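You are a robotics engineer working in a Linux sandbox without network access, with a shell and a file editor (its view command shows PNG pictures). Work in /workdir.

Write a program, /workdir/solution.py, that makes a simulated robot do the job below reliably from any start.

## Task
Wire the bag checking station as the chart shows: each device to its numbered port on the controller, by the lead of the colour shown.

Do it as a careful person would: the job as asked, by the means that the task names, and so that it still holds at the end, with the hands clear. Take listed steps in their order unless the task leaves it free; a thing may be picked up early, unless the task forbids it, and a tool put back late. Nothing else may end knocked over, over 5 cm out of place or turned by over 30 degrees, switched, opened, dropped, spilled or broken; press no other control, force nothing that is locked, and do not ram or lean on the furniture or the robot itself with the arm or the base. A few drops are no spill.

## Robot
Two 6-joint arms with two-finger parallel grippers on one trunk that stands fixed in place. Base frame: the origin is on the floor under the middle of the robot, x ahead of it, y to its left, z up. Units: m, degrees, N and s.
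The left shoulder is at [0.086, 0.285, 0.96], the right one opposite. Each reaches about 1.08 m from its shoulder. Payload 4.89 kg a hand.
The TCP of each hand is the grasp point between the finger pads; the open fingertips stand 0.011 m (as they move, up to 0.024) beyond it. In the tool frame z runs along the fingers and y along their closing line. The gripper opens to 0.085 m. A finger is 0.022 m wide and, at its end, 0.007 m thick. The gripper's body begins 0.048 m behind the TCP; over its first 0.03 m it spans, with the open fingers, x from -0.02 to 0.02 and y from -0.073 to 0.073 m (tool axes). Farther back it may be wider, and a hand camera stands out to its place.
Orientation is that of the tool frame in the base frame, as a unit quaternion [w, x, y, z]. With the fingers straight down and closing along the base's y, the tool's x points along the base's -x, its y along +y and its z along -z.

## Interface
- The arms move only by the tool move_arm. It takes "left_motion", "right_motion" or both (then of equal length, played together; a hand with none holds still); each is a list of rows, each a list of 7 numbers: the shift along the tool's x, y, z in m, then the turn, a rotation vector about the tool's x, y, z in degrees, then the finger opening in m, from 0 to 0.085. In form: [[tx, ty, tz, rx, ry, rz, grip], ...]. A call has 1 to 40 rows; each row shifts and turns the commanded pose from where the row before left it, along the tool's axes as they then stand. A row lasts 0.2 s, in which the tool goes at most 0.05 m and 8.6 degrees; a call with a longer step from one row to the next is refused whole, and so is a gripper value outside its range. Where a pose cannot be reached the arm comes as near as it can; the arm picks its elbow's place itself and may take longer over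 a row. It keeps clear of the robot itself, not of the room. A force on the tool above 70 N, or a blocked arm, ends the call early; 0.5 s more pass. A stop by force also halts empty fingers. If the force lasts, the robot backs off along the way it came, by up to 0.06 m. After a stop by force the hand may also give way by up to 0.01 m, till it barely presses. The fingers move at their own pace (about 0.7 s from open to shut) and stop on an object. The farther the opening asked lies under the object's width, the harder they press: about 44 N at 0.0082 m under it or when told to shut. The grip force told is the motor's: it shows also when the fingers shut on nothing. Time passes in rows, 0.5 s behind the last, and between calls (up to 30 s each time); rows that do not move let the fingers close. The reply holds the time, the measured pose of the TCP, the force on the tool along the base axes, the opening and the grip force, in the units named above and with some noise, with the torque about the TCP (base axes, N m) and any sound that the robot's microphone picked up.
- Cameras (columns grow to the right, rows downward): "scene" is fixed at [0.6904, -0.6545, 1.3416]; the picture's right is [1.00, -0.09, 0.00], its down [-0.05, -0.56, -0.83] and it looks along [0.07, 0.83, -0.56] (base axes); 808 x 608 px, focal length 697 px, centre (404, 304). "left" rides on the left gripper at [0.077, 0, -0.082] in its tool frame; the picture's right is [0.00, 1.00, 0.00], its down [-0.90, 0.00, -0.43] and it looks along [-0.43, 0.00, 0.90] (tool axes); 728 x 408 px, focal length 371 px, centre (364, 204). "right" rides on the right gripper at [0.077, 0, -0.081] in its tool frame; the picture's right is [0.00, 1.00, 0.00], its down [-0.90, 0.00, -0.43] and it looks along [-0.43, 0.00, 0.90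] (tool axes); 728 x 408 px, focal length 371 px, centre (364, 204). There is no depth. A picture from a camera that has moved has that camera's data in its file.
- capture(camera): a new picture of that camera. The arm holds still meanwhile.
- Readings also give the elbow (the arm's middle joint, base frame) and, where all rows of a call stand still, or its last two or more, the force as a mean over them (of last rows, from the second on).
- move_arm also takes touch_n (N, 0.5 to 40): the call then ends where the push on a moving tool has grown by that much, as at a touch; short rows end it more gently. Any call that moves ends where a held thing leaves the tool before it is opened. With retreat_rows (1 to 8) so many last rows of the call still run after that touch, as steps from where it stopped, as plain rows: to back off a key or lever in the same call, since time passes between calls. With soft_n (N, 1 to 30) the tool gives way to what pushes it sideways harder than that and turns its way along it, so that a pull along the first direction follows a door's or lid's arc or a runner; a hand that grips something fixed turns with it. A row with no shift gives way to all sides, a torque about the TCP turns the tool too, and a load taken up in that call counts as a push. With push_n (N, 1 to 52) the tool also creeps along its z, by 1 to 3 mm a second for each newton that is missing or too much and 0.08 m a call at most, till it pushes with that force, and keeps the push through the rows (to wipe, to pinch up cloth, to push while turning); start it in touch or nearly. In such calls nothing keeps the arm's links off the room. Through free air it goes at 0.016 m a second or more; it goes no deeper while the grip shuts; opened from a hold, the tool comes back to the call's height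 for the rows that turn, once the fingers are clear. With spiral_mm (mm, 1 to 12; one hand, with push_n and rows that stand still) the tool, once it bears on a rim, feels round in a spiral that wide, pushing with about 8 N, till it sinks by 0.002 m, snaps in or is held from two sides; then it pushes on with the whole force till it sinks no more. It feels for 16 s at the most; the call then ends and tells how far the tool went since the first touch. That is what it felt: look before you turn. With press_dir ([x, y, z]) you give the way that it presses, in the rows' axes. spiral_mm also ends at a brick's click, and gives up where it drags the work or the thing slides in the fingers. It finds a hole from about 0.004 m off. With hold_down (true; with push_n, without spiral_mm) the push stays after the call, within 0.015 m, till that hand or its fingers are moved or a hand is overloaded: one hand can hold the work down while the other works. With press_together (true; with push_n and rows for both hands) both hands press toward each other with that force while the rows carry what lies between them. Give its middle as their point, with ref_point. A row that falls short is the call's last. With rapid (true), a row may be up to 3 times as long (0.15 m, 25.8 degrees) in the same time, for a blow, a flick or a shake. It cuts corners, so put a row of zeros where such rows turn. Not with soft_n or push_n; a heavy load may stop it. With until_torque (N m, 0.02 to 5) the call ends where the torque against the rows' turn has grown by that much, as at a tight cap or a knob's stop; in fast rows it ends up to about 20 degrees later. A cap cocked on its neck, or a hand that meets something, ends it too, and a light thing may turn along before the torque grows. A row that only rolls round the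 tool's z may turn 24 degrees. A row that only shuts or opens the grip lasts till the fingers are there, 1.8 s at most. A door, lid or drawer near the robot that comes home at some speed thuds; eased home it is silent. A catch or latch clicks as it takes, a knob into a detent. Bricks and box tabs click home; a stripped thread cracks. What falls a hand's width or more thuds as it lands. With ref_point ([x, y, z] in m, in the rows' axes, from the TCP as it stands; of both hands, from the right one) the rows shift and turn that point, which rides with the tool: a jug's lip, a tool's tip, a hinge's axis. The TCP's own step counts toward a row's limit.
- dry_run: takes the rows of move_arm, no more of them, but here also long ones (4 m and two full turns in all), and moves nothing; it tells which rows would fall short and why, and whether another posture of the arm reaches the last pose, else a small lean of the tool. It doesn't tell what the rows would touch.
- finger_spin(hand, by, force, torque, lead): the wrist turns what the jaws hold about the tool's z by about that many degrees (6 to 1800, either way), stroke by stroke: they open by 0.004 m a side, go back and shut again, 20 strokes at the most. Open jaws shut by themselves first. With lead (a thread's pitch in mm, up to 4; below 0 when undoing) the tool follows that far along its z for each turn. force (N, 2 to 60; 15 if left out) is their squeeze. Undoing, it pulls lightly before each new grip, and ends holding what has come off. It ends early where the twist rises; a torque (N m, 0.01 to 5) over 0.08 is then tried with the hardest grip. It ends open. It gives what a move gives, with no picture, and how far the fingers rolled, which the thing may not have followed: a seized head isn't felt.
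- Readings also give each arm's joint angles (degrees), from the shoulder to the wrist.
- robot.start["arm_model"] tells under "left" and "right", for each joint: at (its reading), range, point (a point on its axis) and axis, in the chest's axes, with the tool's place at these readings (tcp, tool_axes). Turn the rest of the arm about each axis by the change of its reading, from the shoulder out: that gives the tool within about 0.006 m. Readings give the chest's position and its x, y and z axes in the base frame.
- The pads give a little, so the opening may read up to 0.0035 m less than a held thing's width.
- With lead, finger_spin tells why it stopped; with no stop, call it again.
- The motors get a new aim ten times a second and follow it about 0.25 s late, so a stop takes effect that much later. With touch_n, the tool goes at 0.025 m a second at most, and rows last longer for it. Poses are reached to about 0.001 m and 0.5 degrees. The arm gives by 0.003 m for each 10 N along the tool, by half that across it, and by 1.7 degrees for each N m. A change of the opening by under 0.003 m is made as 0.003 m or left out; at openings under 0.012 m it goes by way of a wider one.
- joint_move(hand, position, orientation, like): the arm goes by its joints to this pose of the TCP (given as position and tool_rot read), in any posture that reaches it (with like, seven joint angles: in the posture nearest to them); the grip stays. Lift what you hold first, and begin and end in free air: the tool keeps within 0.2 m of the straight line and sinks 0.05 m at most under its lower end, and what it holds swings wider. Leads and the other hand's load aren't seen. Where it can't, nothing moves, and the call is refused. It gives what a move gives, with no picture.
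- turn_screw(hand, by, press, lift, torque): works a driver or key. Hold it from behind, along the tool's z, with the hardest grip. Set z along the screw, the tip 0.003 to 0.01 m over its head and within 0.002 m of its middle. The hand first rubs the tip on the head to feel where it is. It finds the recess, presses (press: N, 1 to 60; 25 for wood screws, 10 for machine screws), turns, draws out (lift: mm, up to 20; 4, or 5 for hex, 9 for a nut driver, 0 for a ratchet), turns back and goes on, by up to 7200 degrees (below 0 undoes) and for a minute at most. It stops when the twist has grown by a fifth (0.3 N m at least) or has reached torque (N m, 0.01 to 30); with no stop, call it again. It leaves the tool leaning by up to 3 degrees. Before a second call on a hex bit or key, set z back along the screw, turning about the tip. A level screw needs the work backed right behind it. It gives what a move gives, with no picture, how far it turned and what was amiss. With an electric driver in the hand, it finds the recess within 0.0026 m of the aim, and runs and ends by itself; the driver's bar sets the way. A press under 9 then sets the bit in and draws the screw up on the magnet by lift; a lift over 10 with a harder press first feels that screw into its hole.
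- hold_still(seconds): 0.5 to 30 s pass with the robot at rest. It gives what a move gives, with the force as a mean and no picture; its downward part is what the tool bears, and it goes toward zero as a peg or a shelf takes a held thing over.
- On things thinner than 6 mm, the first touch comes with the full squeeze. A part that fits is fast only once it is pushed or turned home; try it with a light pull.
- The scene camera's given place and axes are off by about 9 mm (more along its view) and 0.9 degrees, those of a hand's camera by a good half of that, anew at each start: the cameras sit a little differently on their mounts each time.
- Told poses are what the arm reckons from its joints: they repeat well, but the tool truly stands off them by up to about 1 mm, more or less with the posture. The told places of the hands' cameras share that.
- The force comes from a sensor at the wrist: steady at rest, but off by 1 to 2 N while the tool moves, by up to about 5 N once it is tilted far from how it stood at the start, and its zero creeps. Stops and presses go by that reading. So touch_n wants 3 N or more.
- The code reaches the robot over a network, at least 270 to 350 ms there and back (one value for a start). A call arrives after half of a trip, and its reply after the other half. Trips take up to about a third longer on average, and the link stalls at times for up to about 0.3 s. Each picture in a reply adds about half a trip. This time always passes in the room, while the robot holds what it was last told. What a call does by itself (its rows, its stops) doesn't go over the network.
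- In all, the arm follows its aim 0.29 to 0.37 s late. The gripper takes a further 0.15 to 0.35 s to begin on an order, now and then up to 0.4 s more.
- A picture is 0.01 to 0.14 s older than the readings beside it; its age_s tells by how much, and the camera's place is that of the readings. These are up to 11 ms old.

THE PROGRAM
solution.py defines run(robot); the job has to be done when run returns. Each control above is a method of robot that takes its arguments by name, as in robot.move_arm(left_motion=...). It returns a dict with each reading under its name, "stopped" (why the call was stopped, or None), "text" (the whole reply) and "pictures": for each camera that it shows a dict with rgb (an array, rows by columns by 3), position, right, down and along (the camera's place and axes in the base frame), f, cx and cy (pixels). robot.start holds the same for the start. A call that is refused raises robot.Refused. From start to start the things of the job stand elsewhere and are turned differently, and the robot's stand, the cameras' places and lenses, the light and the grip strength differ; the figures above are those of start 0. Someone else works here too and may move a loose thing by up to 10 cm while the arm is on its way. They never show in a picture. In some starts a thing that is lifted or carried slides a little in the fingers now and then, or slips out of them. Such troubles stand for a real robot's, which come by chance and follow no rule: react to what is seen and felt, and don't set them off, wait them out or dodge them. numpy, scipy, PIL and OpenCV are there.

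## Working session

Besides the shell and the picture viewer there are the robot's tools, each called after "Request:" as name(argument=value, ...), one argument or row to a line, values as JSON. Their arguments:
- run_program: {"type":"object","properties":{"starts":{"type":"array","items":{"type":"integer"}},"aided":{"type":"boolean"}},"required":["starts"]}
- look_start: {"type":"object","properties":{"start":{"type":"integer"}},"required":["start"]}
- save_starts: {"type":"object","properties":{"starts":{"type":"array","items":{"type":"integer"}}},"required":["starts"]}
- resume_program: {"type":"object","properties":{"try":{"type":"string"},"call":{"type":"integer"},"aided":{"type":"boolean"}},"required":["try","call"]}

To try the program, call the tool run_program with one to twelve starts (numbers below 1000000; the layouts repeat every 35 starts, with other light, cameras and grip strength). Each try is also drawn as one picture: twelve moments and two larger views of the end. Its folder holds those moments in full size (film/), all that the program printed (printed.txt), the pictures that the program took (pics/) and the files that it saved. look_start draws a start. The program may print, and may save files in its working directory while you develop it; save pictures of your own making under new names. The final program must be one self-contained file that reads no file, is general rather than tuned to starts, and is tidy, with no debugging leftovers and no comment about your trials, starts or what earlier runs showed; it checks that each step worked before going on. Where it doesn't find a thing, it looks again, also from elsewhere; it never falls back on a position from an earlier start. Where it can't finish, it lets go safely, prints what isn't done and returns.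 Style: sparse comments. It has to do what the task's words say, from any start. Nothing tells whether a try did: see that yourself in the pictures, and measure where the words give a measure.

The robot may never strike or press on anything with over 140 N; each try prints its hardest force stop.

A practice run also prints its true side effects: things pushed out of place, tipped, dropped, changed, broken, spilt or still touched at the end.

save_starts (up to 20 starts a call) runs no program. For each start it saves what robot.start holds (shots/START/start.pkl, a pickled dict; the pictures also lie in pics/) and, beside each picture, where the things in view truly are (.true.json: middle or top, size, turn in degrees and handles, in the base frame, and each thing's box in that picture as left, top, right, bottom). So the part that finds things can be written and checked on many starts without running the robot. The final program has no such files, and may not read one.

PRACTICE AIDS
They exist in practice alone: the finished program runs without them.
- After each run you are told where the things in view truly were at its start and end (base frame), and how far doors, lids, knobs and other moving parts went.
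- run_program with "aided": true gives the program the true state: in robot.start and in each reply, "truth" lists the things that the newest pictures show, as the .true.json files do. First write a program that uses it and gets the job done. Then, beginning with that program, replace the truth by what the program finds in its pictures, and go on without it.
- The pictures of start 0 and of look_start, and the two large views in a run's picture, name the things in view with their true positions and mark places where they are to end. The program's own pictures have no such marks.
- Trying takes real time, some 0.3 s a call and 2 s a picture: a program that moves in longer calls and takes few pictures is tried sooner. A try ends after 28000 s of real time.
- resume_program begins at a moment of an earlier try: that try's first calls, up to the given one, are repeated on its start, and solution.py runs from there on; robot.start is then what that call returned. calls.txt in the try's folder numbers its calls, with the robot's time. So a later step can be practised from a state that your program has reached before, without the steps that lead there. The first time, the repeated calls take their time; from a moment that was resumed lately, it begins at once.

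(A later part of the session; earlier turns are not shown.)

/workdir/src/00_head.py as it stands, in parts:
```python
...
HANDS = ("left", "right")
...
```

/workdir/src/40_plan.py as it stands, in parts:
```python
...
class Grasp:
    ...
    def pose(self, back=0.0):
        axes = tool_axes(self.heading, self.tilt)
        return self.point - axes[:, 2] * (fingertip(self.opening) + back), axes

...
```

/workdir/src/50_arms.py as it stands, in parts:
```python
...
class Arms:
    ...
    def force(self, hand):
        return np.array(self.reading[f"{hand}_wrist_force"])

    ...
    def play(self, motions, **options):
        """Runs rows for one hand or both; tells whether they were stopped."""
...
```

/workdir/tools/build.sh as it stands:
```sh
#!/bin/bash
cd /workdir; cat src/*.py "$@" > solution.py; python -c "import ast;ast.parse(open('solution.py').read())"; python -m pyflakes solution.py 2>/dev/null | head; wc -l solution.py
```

View /workdir/view/a.png

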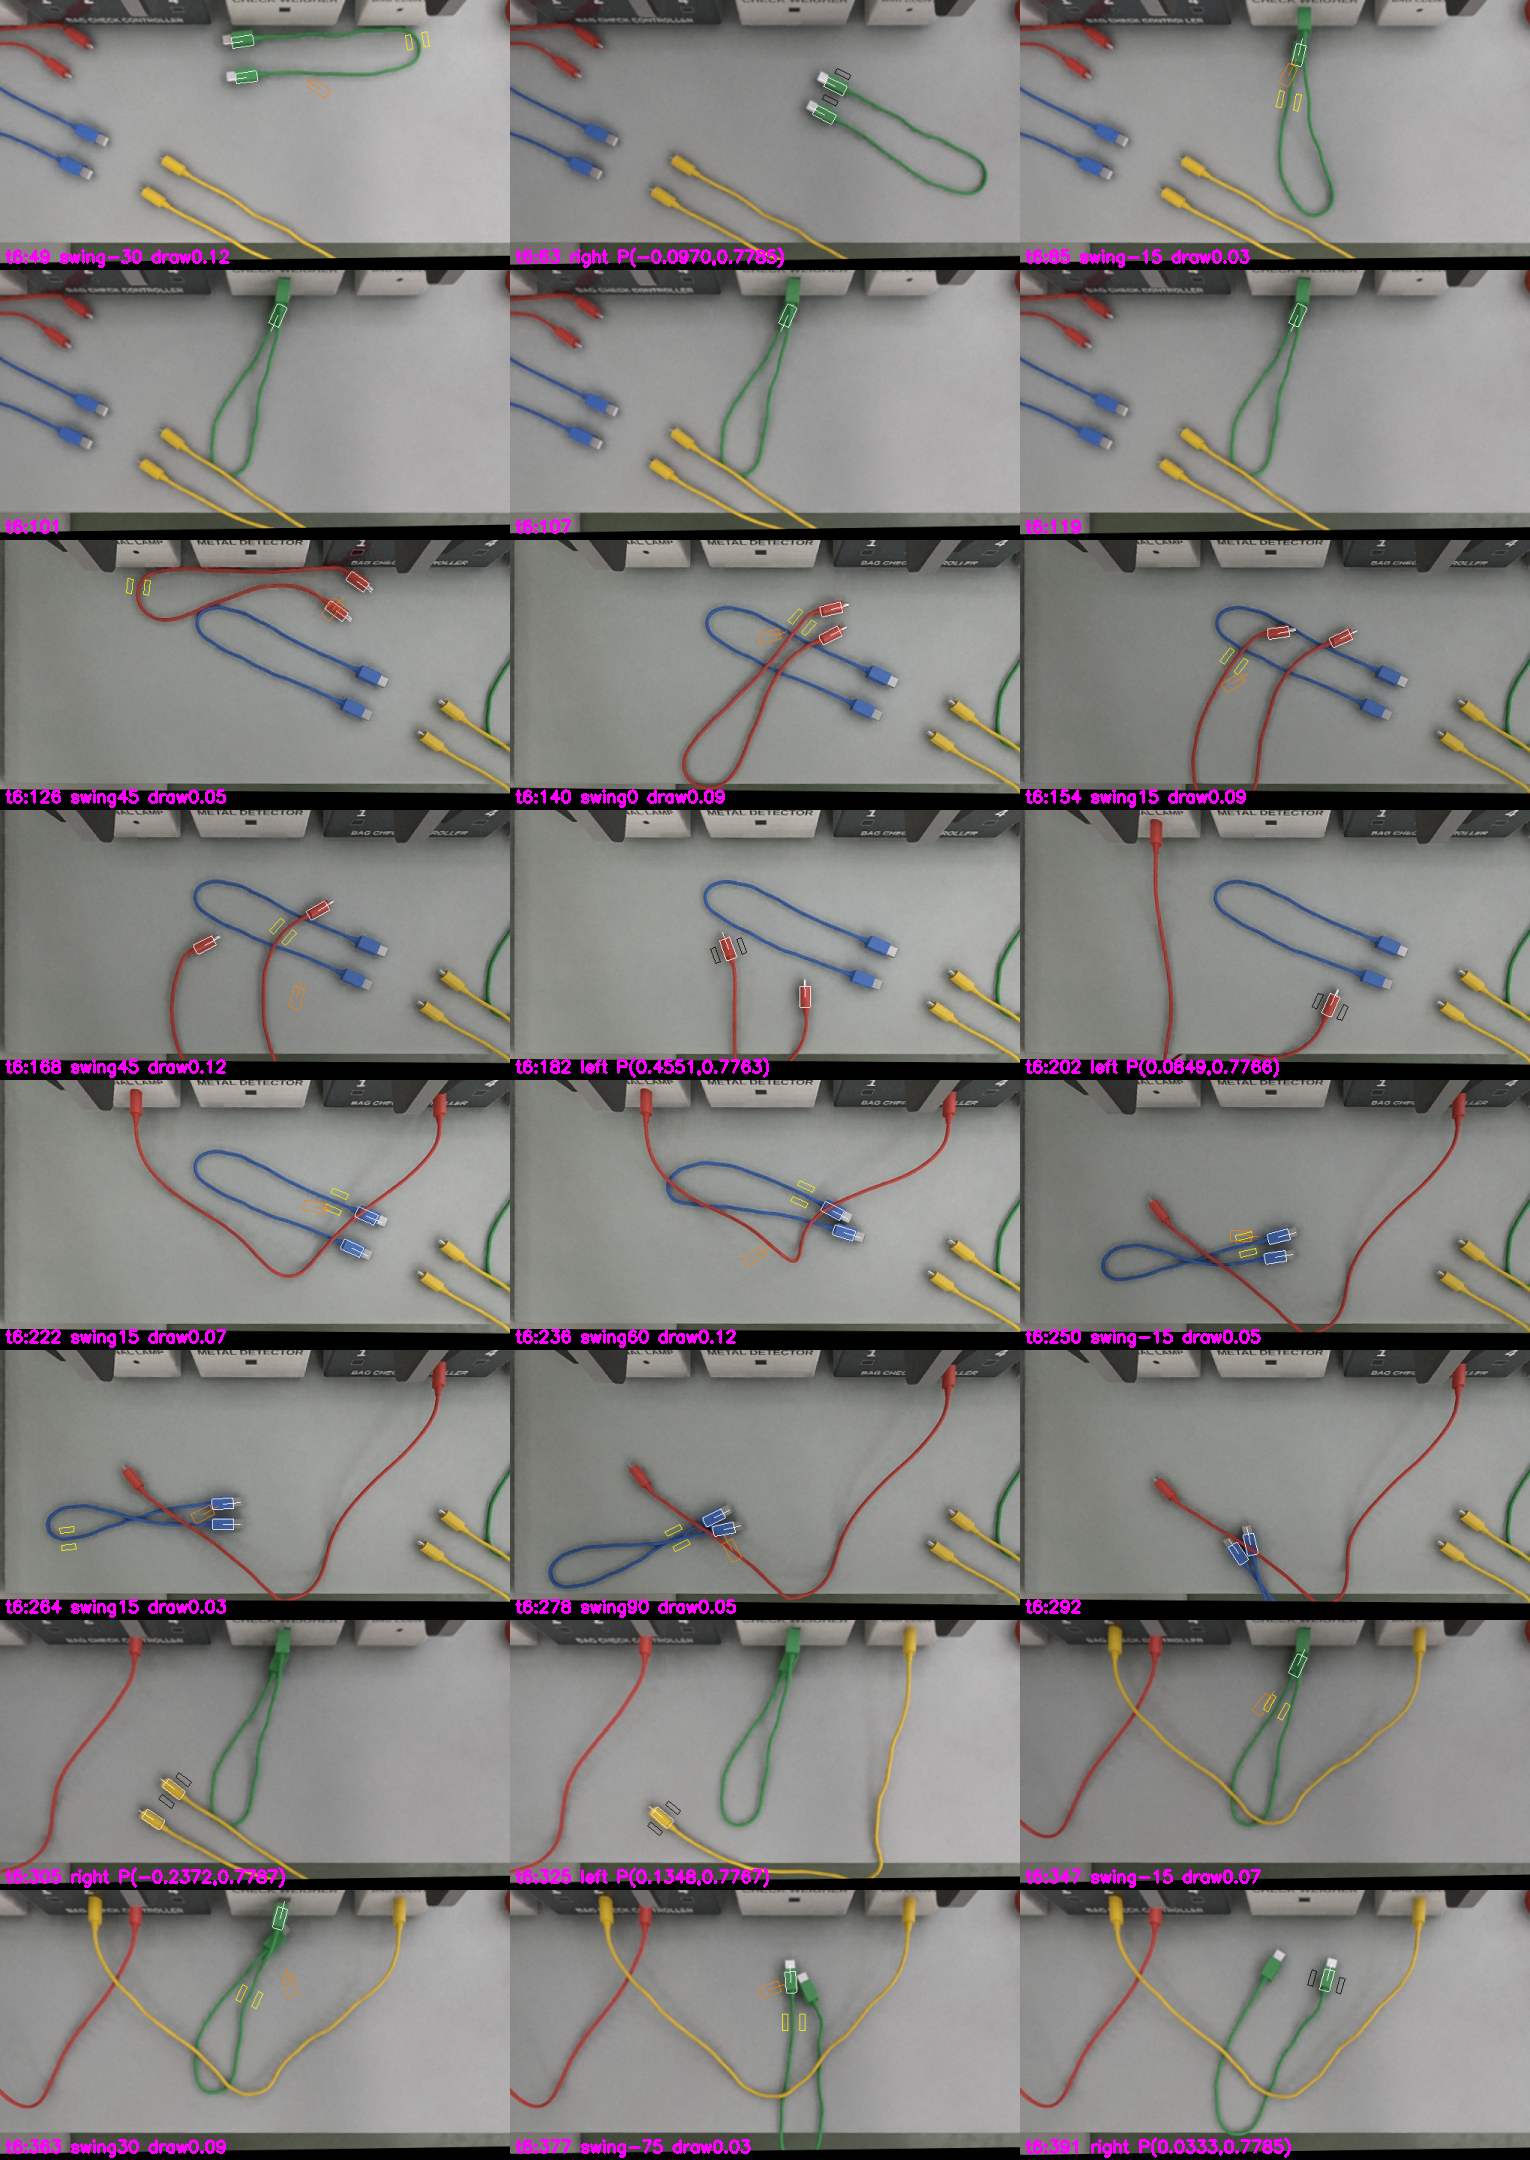

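```bash
cd /workdir; grep -n "snap" runs/016_start1/trace.txt | grep play | cut -c1-100 | head -4; grep CONNECT runs/016_start1/trace.txt | cut -c1-30 | head -4; cat > dev/e9.py <<'E'

def run(robot):
    A = Arms(robot)
    hand = min(HANDS, key=lambda h: A.pose(h)[0][2]); A.openings[hand] = 0.0
    x0 = A.pose(hand)[0][0]; X = np.array([1.0, 0, 0])
    def step(d):
        R = A.pose(hand)[1]
        A.play({hand: [np.r_[d * X @ R, 0, 0, 0, 0].tolist(), [0.0] * 7, [0.0] * 7]})
        print(f"{d*1e3:+.0f}:{(A.pose(hand)[0][0]-x0)*1e3:.1f}/{A.force(hand)[0]:.1f}{A.reading.get('heard') or ''}", end=' ')
    for d in [-.002] * 3 + [-.001] * 9: step(d)
    print()
    for d in [.001] * 18: step(d)
E
tools/build.sh dev/e9.py
```

```text
34: 76   play {'touch_n': 36} [ 0.862  -0.0951  0.7989] [-13.8, 0.5, -1.7] snap 
51: 97   play {'touch_n': 36} [0.8616 0.0355 0.7988] [-12.1, 0.0, 0.1] snap 
67:118   play {'touch_n': 36} [0.8602 0.455  0.7983] [-12.6, -1.3, 1.4] snap 
83:138   play {'touch_n': 36} [0.8605 0.0851 0.7994] [-9.9, 0.6, 0.3] snap 
 63 CONNECT right g(0.7912,-0.
 84 CONNECT right g(0.7653,-0.
106 CONNECT left r(0.8036,0.15
126 CONNECT left r(0.7359,0.21
1539 solution.py
```

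```bash
cd /workdir; ls; wc -l src/*.py; cat dev/e9.py; cat tools/build.sh
```

```text
dev
pics
runs
shots
solution.py
src
start0
tools
view
   45 src/00_head.py
  103 src/10_view.py
   30 src/15_colour.py
  218 src/20_station.py
   75 src/25_chart.py
  137 src/30_plug.py
  150 src/35_table.py
  295 src/40_plan.py
   83 src/50_arms.py
  391 src/60_job.py
 1527 total

def run(robot):
    A = Arms(robot)
    hand = min(HANDS, key=lambda h: A.pose(h)[0][2]); A.openings[hand] = 0.0
    x0 = A.pose(hand)[0][0]; X = np.array([1.0, 0, 0])
    def step(d):
        R = A.pose(hand)[1]
        A.play({hand: [np.r_[d * X @ R, 0, 0, 0, 0].tolist(), [0.0] * 7, [0.0] * 7]})
        print(f"{d*1e3:+.0f}:{(A.pose(hand)[0][0]-x0)*1e3:.1f}/{A.force(hand)[0]:.1f}{A.reading.get('heard') or ''}", end=' ')
    for d in [-.002] * 3 + [-.001] * 9: step(d)
    print()
    for d in [.001] * 18: step(d)
#!/bin/bash
cd /workdir; cat src/*.py "$@" > solution.py; python -c "import ast;ast.parse(open('solution.py').read())"; python -m pyflakes solution.py 2>/dev/null | head; wc -l solution.py
```

```bash
cd /workdir; cat src/00_head.py src/10_view.py src/15_colour.py src/20_station.py
```

```text
"""Wires the bag checking station as its chart shows."""
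from contextlib import suppress
from dataclasses import dataclass
from functools import cache
from itertools import combinations, product

import cv2
import numpy as np
from scipy.ndimage import gaussian_filter1d, map_coordinates
from scipy.optimize import least_squares, linear_sum_assignment
from scipy.spatial import cKDTree
from scipy.spatial.transform import Rotation

HANDS = ("left", "right")
UP = np.array([0.0, 0.0, 1.0])


class Trouble(Exception):
    """A step did not work."""


def other_than(hand):
    return HANDS[hand == "left"]


def turn(axis, degrees):
    return Rotation.from_euler(axis, degrees, degrees=True).as_matrix()


def toward(heading):
    return turn("z", heading)[:, 0]


def heading_of(vector):
    return float(np.degrees(np.arctan2(vector[1], vector[0])))


def wrap(degrees):
    return (degrees + 180) % 360 - 180


def tool_axes(heading, tilt, roll=0.0):
    """Fingers down, leaning forward along the heading, the camera behind them."""
    return turn("z", heading) @ turn("x", roll) @ turn("y", -tilt) @ np.diag([-1.0, 1.0, -1.0])


# ---------------------------------------------------------------- cameras

class View:
    """A picture of a hand camera; its place follows that camera's mount correction."""

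    def __init__(self, picture, hand, mounts, tool, opening):
        self.rgb = np.ascontiguousarray(picture["rgb"])
        self.hand, self.mounts, self.tool, self.opening = hand, mounts, tool, opening
        self.told_place = np.array(picture["position"], float)
        axes = np.array([picture["right"], picture["down"], picture["along"]], float).T
        self.told_axes = Rotation.from_matrix(axes).as_matrix()
        self.lens = np.array([[picture["f"], 0, picture["cx"] - 0.5],
                              [0, picture["f"], picture["cy"] - 0.5], [0, 0, 1]])
        self.grey = cv2.cvtColor(self.rgb, cv2.COLOR_RGB2GRAY)
        self.kept = {}

    def pose(self, mount=None):
        mount = self.mounts[self.hand] if mount is None else mount
        return (self.told_place + self.told_axes @ mount[:3],
                self.told_axes @ cv2.Rodrigues(mount[3:].copy())[0])

    def pixels(self, points):
        place, axes = self.pose()
        local = (np.asarray(points) - place) @ axes @ self.lens.T
        return local[..., :2] / np.maximum(local[..., 2:], 1e-4)

    def rays(self, pixels, mount=None):
        place, axes = self.pose(mount)
        pixels = np.asarray(pixels, float)
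        flat = (pixels - self.lens[:2, 2]) / self.lens[0, 0]
        rays = np.concatenate([flat, np.ones_like(flat[..., :1])], -1) @ axes.T
        return place, rays / np.linalg.norm(rays, axis=-1, keepdims=True)

    def on_plane(self, pixels, point, normal):
        place, rays = self.rays(pixels)
        return place + rays * ((point - place) @ normal / (rays @ normal))[..., None]

    def flatten(self, image, corner, column_step, row_step, size):
        """The image as it falls on a plane grid."""
        place, axes = self.pose()
        grid = self.lens @ axes.T @ np.array([column_step, row_step, corner - place]).T
        return cv2.warpPerspective(image, grid, size, flags=cv2.INTER_LINEAR | cv2.WARP_INVERSE_MAP)

    def clear(self):
        """1 where the hand's own fingers cannot be in the picture."""
        if "clear" not in self.kept:
            mask = np.ones(self.grey.shape, np.uint8)
            place, axes = self.tool
            for part in finger_parts(self.opening, 0.003):
                hull = cv2.convexHull(np.clip(self.pixels(place + part @ axes.T), -3e3, 3e3).astype(np.int32))
                cv2.fillConvexPoly(mask, hull, 0)
            mask[:2] = mask[-2:] = mask[:, :2] = mask[:, -2:] = 0
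            self.kept["clear"] = mask
        return self.kept["clear"]


def fingertip(opening):
    """How far the fingertips stand beyond the TCP."""
    return np.sqrt(0.0575 ** 2 - (opening / 2 - 0.0055) ** 2) - 0.0329


def box_corners(xs, ys, zs):
    return np.array([[x, y, z] for x in xs for y in ys for z in zs])


def finger_parts(opening, margin=0.0):
    """Convex pieces of both fingers and their links, in tool axes."""
    tip, half, m = fingertip(opening), opening / 2, margin

    def cut(x, inner, outer, z):
        return box_corners((-x - m, x + m), (inner - m, outer + m), (z,))

    knuckle = cut(0.014, half, half + 0.031, tip - 0.047)
    root = cut(0.011, half, half + 0.015, tip - 0.034)
    pieces = [np.vstack([cut(0.011, half, half + 0.007, tip + m), root]),
              np.vstack([root, knuckle]),
              np.vstack([cut(0.0195, half, half + 0.014, tip - 0.039), cut(0.0195, 0.007, 0.02, -0.075)]),
              np.vstack([knuckle, cut(0.014, 0.045, 0.068, -0.068 - 0.2 * opening)])]
    return pieces + [piece * [1, -1, 1] for piece in pieces]


def meet(places, rays, owner, count):
    """For each owner, the point nearest to all of its rays."""
    across = np.eye(3) - rays[:, :, None] * rays[:, None, :]
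    left, right = np.zeros((count, 3, 3)), np.zeros((count, 3))
    np.add.at(left, owner, across)
    np.add.at(right, owner, np.einsum("nij,nj->ni", across, places))
    return np.linalg.solve(left + 1e-9 * np.eye(3), right[..., None])[..., 0]


def peak(score):
    """The highest value of a score map and its place to a fraction of a cell."""
    row, column = np.unravel_index(np.argmax(score), score.shape)
    if not (0 < row < score.shape[0] - 1 and 0 < column < score.shape[1] - 1):
        return -1.0, np.array([column, row], float)

    def shift(a, b, c):
        return 0.5 * (a - c) / min(a - 2 * b + c, -1e-9)

    return float(score[row, column]), np.array([column + shift(*score[row, column - 1:column + 2]),
                                                row + shift(*score[row - 1:row + 2, column])])


# ---------------------------------------------------------------- colours

HUES = {"red": 3.0, "yellow": 49.0, "green": 125.0, "blue": 219.0}
CHROMA = {"red": (1.0, -0.5, -0.5), "yellow": (0.5, 0.5, -1.0), "green": (-0.5, 1.0, -0.5), "blue": (-1.0, 0.0, 1.0)}


def balanced(view):
    """The picture with its colour cast taken out, the usual grey at 1."""
    if "balanced" not in view.kept:
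        rgb = cv2.GaussianBlur(view.rgb.astype(np.float32), (0, 0), 0.6)
        some = rgb[::4, ::4].reshape(-1, 3)
        some = some[some.sum(1) >= np.percentile(some.sum(1), 55)]
        view.kept["balanced"] = rgb / np.maximum(np.median(some, 0), 1)
    return view.kept["balanced"]


def chroma(view, colour):
    if ("chroma", colour) not in view.kept:
        view.kept["chroma", colour] = balanced(view) @ np.float32(CHROMA[colour])
    return view.kept["chroma", colour]


def colour_mask(view, colour):
    if ("mask", colour) not in view.kept:
        hue, saturation, value = cv2.split(cv2.cvtColor(balanced(view), cv2.COLOR_RGB2HSV))
        near = np.abs(wrap(hue - HUES[colour])) < (20 if colour in ("red", "yellow") else 28)
        view.kept["mask", colour] = (near & (saturation > 0.3) & (saturation * value > 0.13)).astype(np.uint8)
    return view.kept["mask", colour]


# ---------------------------------------------------------------- the station

@dataclass
class Front:
    """The upright plane of the boxes' fronts; heading points into the boxes."""
    point: np.ndarray
    heading: float

    @property
    def inward(self):
        return toward(self.heading)

    @property
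    def rightward(self):
        return toward(self.heading - 90)

    def gap(self, points):
        return (self.point - points) @ self.inward

    def along(self, points):
        return (points - self.point) @ self.rightward

    def at(self, along, z):
        return self.point * [1, 1, 0] + np.multiply.outer(along, self.rightward) + np.multiply.outer(z, UP)


class Strip:
    """A part of the front plane, drawn as seen from straight ahead."""

    def __init__(self, front, middle, half_width, half_height, cell):
        self.cell, self.right = cell, front.rightward
        self.size = (2 * round(half_width / cell) + 1, 2 * round(half_height / cell) + 1)
        self.corner = middle - (self.right * (self.size[0] // 2) - UP * (self.size[1] // 2)) * cell

    def draw(self, view, image=None):
        image = view.grey.astype(np.float32) if image is None else image
        return view.flatten(image, self.corner, self.right * self.cell, -UP * self.cell, self.size)

    def point(self, cells):
        cells = np.asarray(cells, float) * self.cell
        return self.corner + cells[..., :1] * self.right - cells[..., 1:] * UP


def stereo_points(first, second):
    sift = cv2.SIFT_create(contrastThreshold=0.015)
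    found = [sift.detectAndCompute(cv2.normalize(v.grey, None, 0, 255, cv2.NORM_MINMAX), v.clear())
             for v in (first, second)]
    if min(len(keys) for keys, _ in found) < 2:
        return np.zeros((0, 3))
    (place_a, rays_a), (place_b, rays_b) = [v.rays([k.pt for k in keys])
                                            for v, (keys, _) in zip((first, second), found)]
    normals = np.cross(rays_a, place_b - place_a)
    normals /= np.linalg.norm(normals, axis=1, keepdims=True)
    allowed = (np.abs(normals @ rays_b.T) < 0.012).astype(np.uint8)
    pairs = np.array([(m[0].queryIdx, m[0].trainIdx)
                      for m in cv2.BFMatcher().knnMatch(found[0][1], found[1][1], 2, allowed)
                      if len(m) == 2 and m[0].distance < 0.75 * m[1].distance], int).reshape(-1, 2)
    count = len(pairs)
    points = meet(np.repeat([place_a, place_b], count, 0), np.vstack([rays_a[pairs[:, 0]], rays_b[pairs[:, 1]]]),
                  np.tile(np.arange(count), 2), count)
    depth = np.einsum("ni,ni->n", points - place_a, rays_a[pairs[:, 0]])
    return points[(depth > 0.1) & (depth < 0.8)]


def upright_plane(points):
    """The upright plane before the robot that carries the widest spread of marks."""
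    best, front = 0, None
    for heading in np.arange(-30.0, 30.1, 0.5):
        depth, along = points @ toward(heading), points @ toward(heading - 90)
        for distance in np.unique(np.round(depth / 0.003)) * 0.003:
            on = np.abs(depth - distance) < 0.006
            if on.sum() > best:
                low, high = np.percentile(points[on, 2], (15, 85))
                cells = {(round(a / 0.01), round(z / 0.012)) for a, z in zip(along[on], points[on, 2])}
                score = len(cells) * min(1.0, (high - low) / 0.02) ** 2
                if score > best:
                    middle = np.median(points[on], 0)
                    best, front = score, Front(middle + toward(heading) * (np.median(depth[on]) - middle @ toward(heading)), heading)
    if best < 15:
        raise Trouble("the fronts of the boxes were not found")
    return front


def follow_marks(views, front, reach):
    """Corners on the front plane, each with its pixel in every view that shows it."""
    strip, half = Strip(front, front.point, 0.55, 0.055, 0.0005), 14
    search = round(reach / strip.cell)
    drawn = [cv2.GaussianBlur(strip.draw(v), (0, 0), 1.0) for v in views]
    valid = [cv2.erode(strip.draw(v, v.clear()), np.ones((2 * half + 1,) * 2), borderValue=0) for v in views]
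    grid = strip.point(np.stack(np.meshgrid(np.arange(strip.size[0]), np.arange(strip.size[1])), -1))
    nearness = [ok / np.linalg.norm(grid - v.pose()[0], axis=-1) for v, ok in zip(views, valid)]
    nearest, tracks = np.argmax(nearness, 0), []
    for k, image in enumerate(drawn):
        corners = cv2.goodFeaturesToTrack(image, 40, 0.08, 14, mask=valid[k] * (nearest == k), blockSize=9)
        for x, y in ([] if corners is None else corners[:, 0].astype(int)):
            patch = image[y - half:y + half + 1, x - half:x + half + 1]
            track = [(k, views[k].pixels(strip.point((x, y))))]
            for j, other in enumerate(drawn):
                if j == k or not valid[j][y, x]:
                    continue
                left, top = max(0, x - half - search), max(0, y - half - search)
                area = other[top:y + half + search + 1, left:x + half + search + 1]
                score, place = peak(cv2.matchTemplate(area, patch, cv2.TM_CCOEFF_NORMED))
                if score > 0.85:
                    track.append((j, views[j].pixels(strip.point(place + (left + half, top + half)))))
            if len(track) >= 3:
                tracks.append(track)
    return tracks


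def adjust_mount(views, tracks):
    """The mount correction that makes the rays of each mark meet, and the marks."""
    owner = np.array([k for k, track in enumerate(tracks) for _ in track])
    shown = np.array([j for track in tracks for j, _ in track])
    pixels = np.array([p for track in tracks for _, p in track])

    def misses(mount):
        places, rays = np.zeros((2, len(owner), 3))
        for j, view in enumerate(views):
            places[shown == j], rays[shown == j] = view.rays(pixels[shown == j], mount)
        points = meet(places, rays, owner, len(tracks))
        seen = points[owner] - places
        return np.cross(seen / np.linalg.norm(seen, axis=1, keepdims=True), rays) * views[0].lens[0, 0], points

    mount, good = views[0].mounts[views[0].hand], np.ones(len(tracks), bool)
    for limit in (3.0, 1.5, 1.2):
        mount = least_squares(lambda m: np.r_[misses(m)[0][good[owner]].ravel(), m[:3] / 0.005, m[3:] / 0.01],
                              mount, loss="soft_l1", f_scale=0.5, x_scale=0.01).x
        miss, points = misses(mount)
        worst = np.zeros(len(tracks))
        np.maximum.at(worst, owner, np.linalg.norm(miss, axis=1))
        good = worst < max(limit, np.median(worst))
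    return mount, points[good]


def calibrate(views, front):
    """Corrects one camera's mount; gives the front plane as this camera sees it."""
    for reach in (0.012, 0.004):
        tracks = follow_marks(views, front, reach)
        if len(tracks) < 15:
            raise Trouble("too few marks on the boxes to set the camera by")
        views[0].mounts[views[0].hand], points = adjust_mount(views, tracks)
        along, gap = front.along(points), front.gap(points)
        line = least_squares(lambda c: c[0] + c[1] * along - gap, [np.median(gap), 0.0],
                             loss="cauchy", f_scale=0.0005).x
        front = Front(front.point - line[0] * front.inward, front.heading - np.degrees(line[1]))
    return front


@dataclass(eq=False)
class Port:
    place: np.ndarray
    shape: str
    on_controller: bool
    name: str = ""
    seated: str = ""


def port_pattern(shape, on_controller, cell):
    """A dark hole with a thin light rim, on a dark or a light face."""
    fine = cell / 4
    across, down = (4 * (2 * round(half / cell) + 1) for half in ((0.011, 0.0085) if shape == "square" else (0.008, 0.008)))
    x, y = np.meshgrid((np.arange(across) - (across - 1) / 2) * fine, (np.arange(down) - (down - 1) / 2) * fine)
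    outside = np.maximum(np.abs(x) - 0.0065, np.abs(y) - 0.0045) if shape == "square" else np.hypot(x, y) - 0.0032
    hole, rim, face = (0.0, 1.0, 0.1) if on_controller else (0.0, 0.8, 1.0)
    pattern = np.select([outside < 0, outside < 0.0007], [hole, rim], face).astype(np.float32)
    return cv2.resize(cv2.GaussianBlur(pattern, (0, 0), 0.0006 / fine), None, fx=0.25, fy=0.25, interpolation=cv2.INTER_AREA)


def port_scores(views, strip, shape, on_controller):
    """How well a port fits at each cell of the strip, over the views that show that cell."""
    pattern = port_pattern(shape, on_controller, strip.cell)
    rows, columns = (n // 2 for n in pattern.shape)
    total, weights = np.zeros((2, strip.size[1], strip.size[0]), np.float32)
    for view in views:
        image = cv2.copyMakeBorder(strip.draw(view), rows, rows, columns, columns, cv2.BORDER_REPLICATE)
        weight = cv2.erode(strip.draw(view, view.clear()), np.ones(pattern.shape), borderValue=0)
        total += weight * cv2.matchTemplate(image, pattern, cv2.TM_CCOEFF_NORMED)
        weights += weight
    return total / np.maximum(weights, min(2, len(views)))


def find_ports(views, front):
    """The ports of the one row that runs along the boxes, from left to right."""
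    strip = Strip(front, front.point, 0.55, 0.045, 0.0005)
    found = []
    for shape in ("square", "round"):
        for on_controller in (True, False):
            score = port_scores(views, strip, shape, on_controller)
            tops = (score == cv2.dilate(score, np.ones((21, 21)))) & (score > (0.5 if on_controller else 0.8))
            for row, column in zip(*np.nonzero(tops)):
                place = strip.point(peak(score[row - 2:row + 3, column - 2:column + 3])[1] + (column - 2, row - 2))
                found.append((score[row, column], Port(place, shape, on_controller)))
    found.sort(key=lambda item: -item[0])
    rows = [[item for item in found if abs(item[1].place[2] - port.place[2]) < 0.0025] for _, port in found]
    ports = []
    for _, port in max(rows, key=lambda row: sum(score ** 4 for score, _ in row), default=[]):
        if all(np.linalg.norm(port.place - other.place) > 0.025 for other in ports):
            ports.append(port)
    return sorted(ports, key=lambda port: front.along(port.place))


def merged(rows, front):
    ports = []
    for port in (port for row in rows for port in row):
        if all(np.linalg.norm(port.place - other.place) > 0.025 for other in ports):
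            ports.append(port)
    return sorted(ports, key=lambda port: front.along(port.place))


def sight_port(view, front, port):
    """Where the port shows between the fingers; else where the survey had it."""
    surveyed = front.at(front.along(port.place), port.place[2])
    pattern = port_pattern(port.shape, port.on_controller, 0.00025)[8:-8, 10:-10]
    strip = Strip(front, surveyed, *(np.array(pattern.shape[::-1]) // 2 * 0.00025 + 0.005), 0.00025)
    score, cell = peak(cv2.matchTemplate(strip.draw(view), pattern, cv2.TM_CCOEFF_NORMED))
    return strip.point(cell + np.array(pattern.shape[::-1]) // 2) if score > 0.45 else surveyed
```

```bash
cd /workdir; cat src/25_chart.py src/30_plug.py src/35_table.py
```

```text
# ---------------------------------------------------------------- the chart

def word_shapes(grey):
    """A line of dark lettering cut to its extent and brought to one size, with and without its outer strokes."""
    ink = 1 - grey / np.maximum(cv2.morphologyEx(grey, cv2.MORPH_CLOSE, np.ones((11, 11))), 1)
    height = len(ink)
    _, _, boxes, middles = cv2.connectedComponentsWithStats((ink > 0.45 * np.percentile(ink, 98)).astype(np.uint8))
    letters = [box for box, middle in zip(boxes[1:], middles[1:])
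               if 0.2 * height < box[3] < 0.75 * height and abs(middle[1] - height / 2) < 0.25 * height]
    lines = []
    for box in sorted(letters, key=lambda box: box[0]):
        if not lines or box[0] - max(b[0] + b[2] for b in lines[-1]) > 0.9 * box[3]:
            lines.append([])
        lines[-1].append(box)
    line = np.array(max(lines, key=lambda line: sum(box[4] for box in line), default=[]))
    shapes = []
    for part in (line, line[1:], line[:-1], line[1:-1]):
        if len(part):
            top, bottom = int(np.median(part[:, 1])), int(np.median(part[:, 1] + part[:, 3]))
            cut = ink[top:bottom, part[0, 0]:(part[:, 0] + part[:, 2]).max()]
            if cut.shape[1] > 5 * cut.shape[0] > 0:
                shape = cv2.GaussianBlur(cv2.resize(cut, (160, 16), interpolation=cv2.INTER_AREA), (0, 0), 1.3)
                shape -= shape.mean(1, keepdims=True)
                shapes.append(shape / (np.linalg.norm(shape) + 1e-9))
    return shapes


def likeness(firsts, seconds):
    return max((float((np.roll(a, shift, 1) * b).sum()) for a in firsts for b in seconds for shift in (-2, -1, 0, 1, 2)),
               default=0.0)


def device_label(views, front, port):
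    """The lettering over a device's port, from each view that shows most of its place."""
    strip = Strip(front, port.place + 0.019 * UP, 0.07, 0.011, 0.0004)
    return [shape for view in views if strip.draw(view, view.clear()).mean() > 0.7 for shape in word_shapes(strip.draw(view))]


def colour_bars(view, colour):
    """Both ends of each level stroke of a colour, the end on the robot's left first."""
    count, labels, boxes, _ = cv2.connectedComponentsWithStats(colour_mask(view, colour))
    bars = []
    for k in range(1, count):
        if boxes[k, 2] > 30 and boxes[k, 2] > 2.5 * boxes[k, 3]:
            cells = np.argwhere(labels == k)[:, ::-1]
            part = (cells[:, 0] - boxes[k, 0]) / boxes[k, 2]
            bars.append(np.array([cells[part > 0.86].mean(0), cells[part < 0.14].mean(0)]))
    return bars


def read_chart(view):
    """Top to bottom, each row's lead colour and the lettering of its device."""
    choices = [[]]
    for colour in HUES:
        choices = [rows + [(colour, bar)] for rows in choices for bar in colour_bars(view, colour)]
    grid = np.array([[end, row] for row in range(4) for end in range(2)], np.float32)
    best = (1.5, None, None)
    for rows in choices:
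        rows.sort(key=lambda row: -view.rays(row[1][0])[1][2])
        ends = np.vstack([bar for _, bar in rows]).astype(np.float32)
        plane = cv2.findHomography(grid, ends)[0]
        if plane is not None:
            miss = np.abs(cv2.perspectiveTransform(grid[None], plane)[0] - ends).max()
            best = min(best, (miss, rows, plane), key=lambda item: item[0])
    _, rows, plane = best
    if rows is None:
        raise Trouble("the chart's four rows were not found")
    chart = []
    for number, (colour, _) in enumerate(rows):
        cut = plane @ np.array([[2.1 / 400, 0, 1.05], [0, 0.8 / 50, number - 0.4], [0, 0, 1]])
        grey = cv2.warpPerspective(view.grey.astype(np.float32), cut, (400, 50), flags=cv2.INTER_CUBIC | cv2.WARP_INVERSE_MAP)
        chart.append((colour, word_shapes(grey)))
    return chart


# ---------------------------------------------------------------- plugs

def ring(x, radius):
    angles = np.arange(16) * np.pi / 8
    return np.c_[np.full(16, x), radius * np.cos(angles), radius * np.sin(angles)]


def rounded_box(half, radius):
    steps = np.vstack([np.eye(3), np.sqrt(0.5) * (1 - np.eye(3))]) * radius
    return np.vstack([(np.array(half) - radius + steps) * signs for signs in box_corners(*[(-1, 1)] * 3)])


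class Model:
    """A plug about the middle of its body, x toward its tip."""

    def __init__(self, shape, length, width, height, tip):
        self.length, self.width, self.height, self.tip = length, width, height, tip
        half = length / 2
        self.boot = np.vstack([ring(-half, 0.0036), ring(-half - 0.011, 0.0026), ring(-half - 0.016, 0.0026)])
        if shape == "square":
            self.body = rounded_box((half, width / 2, height / 2), 0.0012)
            self.metal = box_corners((half, half + tip), (-0.006, 0.006), (-0.004, 0.004))
        else:
            self.body = np.vstack([ring(half, width / 2), ring(-half + 0.001, width / 2), ring(-half, width / 2 - 0.001)])
            self.metal = np.vstack([ring(half, 0.0028), ring(half + tip, 0.002)])


MODELS = {"square": Model("square", 0.028, 0.016, 0.014, 0.012), "round": Model("round", 0.028, 0.014, 0.014, 0.009)}


@dataclass(eq=False)
class Plug:
    """pose holds the body's middle, then heading, pitch (tip up) and roll."""
    colour: str
    shape: str
    pose: np.ndarray
    fit: float = 0.0

    @property
    def model(self):
        return MODELS[self.shape]

    @property
    def place(self):
        return self.pose[:3]

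    @property
    def heading(self):
        return self.pose[3]

    def points(self, local, pose=None):
        pose = self.pose if pose is None else pose
        axes = Rotation.from_euler("ZYX", pose[3:] * [1, -1, 1], degrees=True).as_matrix()
        return pose[:3] + np.asarray(local) @ axes.T

    def tip(self):
        return self.points([self.model.length / 2 + self.model.tip, 0, 0])


def sample(image, pixels):
    return map_coordinates(image, [pixels[..., 1], pixels[..., 0]], order=1, mode="constant", output=np.float32)


def depth_inside(corners, pixels):
    """How far pixels lie inside the convex hull of the corners."""
    hull = cv2.convexHull(corners.astype(np.float32))[:, 0]
    edges = np.roll(hull, -1, 0) - hull
    inward = np.c_[-edges[:, 1], edges[:, 0]] / (np.linalg.norm(edges, axis=1, keepdims=True) + 1e-9)
    return (pixels @ inward.T - (hull * inward).sum(1)).min(1)


def outline(view, plug, count=64):
    """Points of the body on its outline in the view, with the outward ways there."""
    body = plug.model.body
    corners = view.pixels(plug.points(body))
    order = cv2.convexHull(corners.astype(np.float32), returnPoints=False)[:, 0]
    edges = corners[np.roll(order, -1)] - corners[order]
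    lengths = np.linalg.norm(edges, axis=1) + 1e-9
    ends = np.cumsum(lengths)
    at = (np.arange(count) + 0.5) / count * ends[-1]
    edge = np.searchsorted(ends, at)
    part = (1 - (ends[edge] - at) / lengths[edge])[:, None]
    local = body[order[edge]] * (1 - part) + body[np.roll(order, -1)[edge]] * part
    outward = np.c_[edges[edge, 1], -edges[edge, 0]] / lengths[edge, None]
    pixels = view.pixels(plug.points(local))
    keep = depth_inside(view.pixels(plug.points(plug.model.boot)), pixels) < -1.5
    if (view.pose()[0] - plug.place) @ toward(plug.heading) > plug.model.length / 2:
        keep &= depth_inside(view.pixels(plug.points(plug.model.metal)), pixels) < -1.0
    height, width = view.grey.shape
    keep &= np.all((pixels > 3) & (pixels < (width - 4, height - 4)), axis=1)
    return local[keep], pixels[keep], outward[keep]


def colour_edges(view, colour, pixels, outward, reach):
    """How far outward the colour ends at each pixel; NaN where it does not."""
    steps = np.arange(-reach - 3, reach + 3.01, 0.5)
    line = pixels[:, None] + steps[:, None] * outward[:, None]
    level = sample(chroma(view, colour), line)
    inside = sample(colour_mask(view, colour), line)
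    fall = -gaussian_filter1d(level, 1.2, axis=1, order=1)
    middle = slice(6, len(steps) - 6)
    ends = (inside[:, :-12] + inside[:, 2:-10] > 1.2) & (level[:, 12:] < 0.45 * level[:, 1:-11])
    best = np.argmax(fall[:, middle] * ends * np.exp(-0.5 * (steps[middle] / reach) ** 2), axis=1)
    rows = np.arange(len(pixels))
    a, b, c = (fall[rows, best + 6 + k] for k in (-1, 0, 1))
    found = steps[best + 6] + 0.5 * np.clip(0.5 * (a - c) / np.minimum(a - 2 * b + c, -1e-9), -1, 1)
    return np.where(ends[rows, best] & (b > 0), found, np.nan)


def fit_plug(views, plug, slack, reaches=(0.005, 0.003, 0.0015, 0.001), anchor=None):
    """Moves the model till its outline lies on the colour's edge; slack tells how far each figure may be off."""
    anchor = plug.pose.copy() if anchor is None else anchor
    plug, slack = Plug(plug.colour, plug.shape, plug.pose.copy()), np.array(slack, float)
    for reach in reaches:
        marks, total = [], 0
        for view in views:
            scale = view.lens[0, 0] / np.linalg.norm(plug.place - view.pose()[0])
            local, pixels, outward = outline(view, plug)
            total += len(local)
            if len(local):
                shift = colour_edges(view, plug.colour, pixels, outward, max(2.0, round(reach * scale)))
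                ok = np.isfinite(shift)
                marks.append((view, local[ok], pixels[ok] + shift[ok, None] * outward[ok], outward[ok], scale))
        if sum(len(mark[1]) for mark in marks) < 12:
            return plug

        def misses(pose):
            return np.concatenate([((view.pixels(plug.points(local, pose)) - edge) * outward).sum(1) / scale
                                   for view, local, edge, outward, scale in marks])

        soft = max(0.0003, reach / 3)
        plug.pose = least_squares(lambda pose: np.r_[soft * np.arcsinh(misses(pose) / soft) / 0.0008, (pose - anchor) / slack],
                                  plug.pose, x_scale=[0.001] * 3 + [3.0] * 3, max_nfev=6).x
    plug.fit = float(np.exp(-0.5 * (misses(plug.pose) / 0.0008) ** 2).sum() / max(total, 40))
    return plug


# ---------------------------------------------------------------- what lies on the table

def cover(view, parts, grow=0):
    """1 on the pixels of these convex pieces."""
    mask = np.zeros(view.grey.shape, np.uint8)
    for part in parts:
        corners = np.clip(view.pixels(part), -3e3, 3e3) * 16
        cv2.fillConvexPoly(mask, cv2.convexHull(corners.astype(np.int32)), 1, shift=4)
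    return cv2.dilate(mask, disc(grow))


def disc(radius):
    return cv2.getStructuringElement(cv2.MORPH_ELLIPSE, (2 * round(radius) + 1,) * 2)


def magnification(view, place):
    return view.lens[0, 0] / np.linalg.norm(place - view.pose()[0])


def evidence(view, colour):
    """1 on the colour, 0 off it, a half where another lead or the hand may hide it."""
    if ("evidence", colour) not in view.kept:
        others = cv2.dilate(np.max([colour_mask(view, c) for c in HUES if c != colour], 0), disc(1))
        level = np.where(colour_mask(view, colour), 1.0, 0.5 * others)
        view.kept["evidence", colour] = np.where(view.clear(), level - 0.5, 0.0).astype(np.float32)
    return view.kept["evidence", colour]


def lying_scores(views, colour, shape, places, headings):
    """How well a level plug explains the colour at each place and heading, from -1 to 1."""
    model = MODELS[shape]
    x, y = model.length / 2, model.width / 2
    groups = [(0.40, [(a * x, b * y, 0, 0) for a in (-0.8, -0.4, 0, 0.4, 0.8) for b in (-0.7, 0, 0.7)]),
              (0.20, [(-x - a, 0, 0, 0) for a in (0.004, 0.008, 0.012, 0.016)]),
              (-0.15, [(x, b * y, 1, 0) for b in (-0.6, 0, 0.6)] + [(x + 0.004, 0, 1, 0)]),
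              (-0.15, [(a * x, b * y, 0, b) for a in (-0.7, 0, 0.7) for b in (-1, 1)]),
              (-0.10, [(-x - a, b * y, -1, 0) for a in (0.001, 0.006) for b in (-1, 1)])]
    marks = np.array([mark for _, group in groups for mark in group])
    weights = np.concatenate([[weight / len(group)] * len(group) for weight, group in groups])
    axes = np.array([turn("z", heading)[:, :2] for heading in headings])
    offsets, outward = (np.einsum("hij,mj->hmi", axes, marks[:, k:k + 2]) for k in (0, 2))
    total = 0
    for view in views:
        sight = places - view.pose()[0]
        lean = np.einsum("hmi,pi->phm", outward, sight / np.abs(sight[:, 2:]))
        points = places[:, None, None] + offsets + outward * (0.002 + 0.4 * model.height * np.abs(lean))[..., None]
        total = total + 2 * sample(evidence(view, colour), view.pixels(points)) @ weights
    return total / len(views)


def plug_parts(plug):
    return [plug.points(part) for part in (plug.model.body, plug.model.boot, plug.model.metal)]


def likeliest_plugs(view, colour, shape, height, front):
    """Rough poses of what looks like plugs at this height."""
    cell, corner = 0.002, front.at(-0.8, height)
    flat = view.flatten(evidence(view, colour) + 0.5, corner, front.rightward * cell, -front.inward * cell, (800, 220))
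    own = view.flatten(colour_mask(view, colour), corner, front.rightward * cell, -front.inward * cell, (800, 220))
    filled = cv2.filter2D(flat, -1, disc(3) / disc(3).sum(), borderType=cv2.BORDER_CONSTANT)
    some = cv2.filter2D(own.astype(np.float32), -1, disc(3) / disc(3).sum(), borderType=cv2.BORDER_CONSTANT)
    rows, columns = np.nonzero((filled > 0.7) & (some > 0.35) & ~cv2.erode(own, disc(11)).astype(bool))
    if not len(rows):
        return []
    places = (corner + np.outer(columns, front.rightward * cell) - np.outer(rows, front.inward * cell))[:1500]
    headings = np.arange(-180, 180, 10.0)
    scores = lying_scores([view], colour, shape, places, headings)
    found = []
    while scores.max() > 0.45 and len(found) < 6:
        k, h = np.unravel_index(np.argmax(scores), scores.shape)
        found.append(Plug(colour, shape, np.r_[places[k], headings[h], 0, 0]))
        scores[np.linalg.norm(places - places[k], axis=1) < 0.011] = -1
    return found


def shows(view, plug):
    return sample(view.clear(), view.pixels(plug.points(plug.model.body))).mean() > 0.9


def apart(first, second):
    """The least distance between the axes of two plugs' bodies."""
    axis = np.outer(np.linspace(-0.011, 0.011, 7), [1, 0, 0])
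    return cKDTree(first.points(axis)).query(second.points(axis))[0].min()


def find_plugs(views, colour, shape, table, front, seated=()):
    """The loose plugs of a lead, the surest first."""
    found = []
    for view in views:
        for guess in likeliest_plugs(view, colour, shape, table + MODELS[shape].height / 2, front):
            if any(np.linalg.norm(guess.place - plug.place) < 0.004 and abs(wrap(guess.heading - plug.heading)) < 20
                   and plug.fit > 0.7 for plug in found):
                continue
            showing = [v for v in views if shows(v, guess)]
            slack = [0.01, 0.01, 0.004 if len(showing) > 1 else 0.001, 20, 6, 6 if shape == "square" else 0.1]
            plug = fit_plug(showing, guess, slack) if showing else guess
            if plug.fit > 0.3:
                if plug.place[2] < guess.place[2] + 0.003:
                    plug = fit_plug(showing, plug, [0.01, 0.01, 0.0002, *slack[3:]], (0.002, 0.001), guess.pose)
                likeness = lying_scores(showing, colour, shape, plug.place[None], [plug.heading])[0, 0]
                plug.fit = min(plug.fit, 1.0) * likeness
                found.append(plug)
    plugs = []
    for plug in sorted(found, key=lambda plug: -plug.fit):
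        if plug.fit > 0.2 and all(apart(plug, other) > 0.009 for other in [*plugs, *seated]):
            plugs.append(plug)
    return plugs[:2 - len(seated)]


def look_again(view, plug, bench):
    """The plug as a close view has it."""
    guesses = [plug] + [guess for guess in likeliest_plugs(view, plug.colour, plug.shape, plug.place[2], bench.front)
                        if np.linalg.norm(guess.place - plug.place) < 0.01]
    slack = [0.01, 0.01, 0.0007, 20, 4, 6 if plug.shape == "square" else 0.1]
    found = max((fit_plug([view], guess, slack) for guess in guesses), key=lambda found: found.fit)
    if found.fit < 0.4:
        raise Trouble("the plug is no longer where it was")
    return found


def fit_held(view, plug, held):
    """The plug between the fingers, which may have slid or swung in them."""
    place, axes = view.tool
    heading = heading_of(axes[:, 1]) - 90
    pitch = np.degrees(np.arctan2(axes[:, 2] @ toward(heading), -axes[2, 2])) - TILT
    best = None
    for slide, swing in ((0, 0), (0.006, 0), (-0.006, 0), (0, 20), (0, -20)):
        middle = place + axes @ held + slide * toward(heading)
        guess = Plug(plug.colour, plug.shape, np.r_[middle, heading, pitch + swing, 0])
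        found = fit_plug([view], guess, [0.003, 0.002, 0.003, 1, 6, 1], reaches=(0.004, 0.002, 0.001, 0.001))
        if best is None or found.fit > best.fit + 0.03:
            best = found
        if best.fit > 0.9:
            break
    if best.fit < 0.5:
        raise Trouble("the plug does not sit well in the fingers")
    return best


def cord_offset(view, colour, pinch, table):
    """The shift across the fingers that brings the cord midway between them."""
    across, steps = toward(pinch.heading + 90), np.arange(-0.008, 0.0081, 0.0005)
    middle = pinch.point * [1, 1, 0] + (table + 0.002) * UP - 0.006 * (pinch.tilt > 0) * toward(pinch.heading)
    points = middle + np.multiply.outer(steps, across) + np.multiply.outer([-0.004, 0, 0.004], toward(pinch.heading))[:, None]
    levels = gaussian_filter1d(sample(colour_mask(view, colour), view.pixels(points)).mean(0), 3)
    best = np.argmax(levels * (1 - 30 * np.abs(steps)))
    if levels[best] < 0.5:
        raise Trouble("the cord is no longer where it was")
    return steps[best] * across
```

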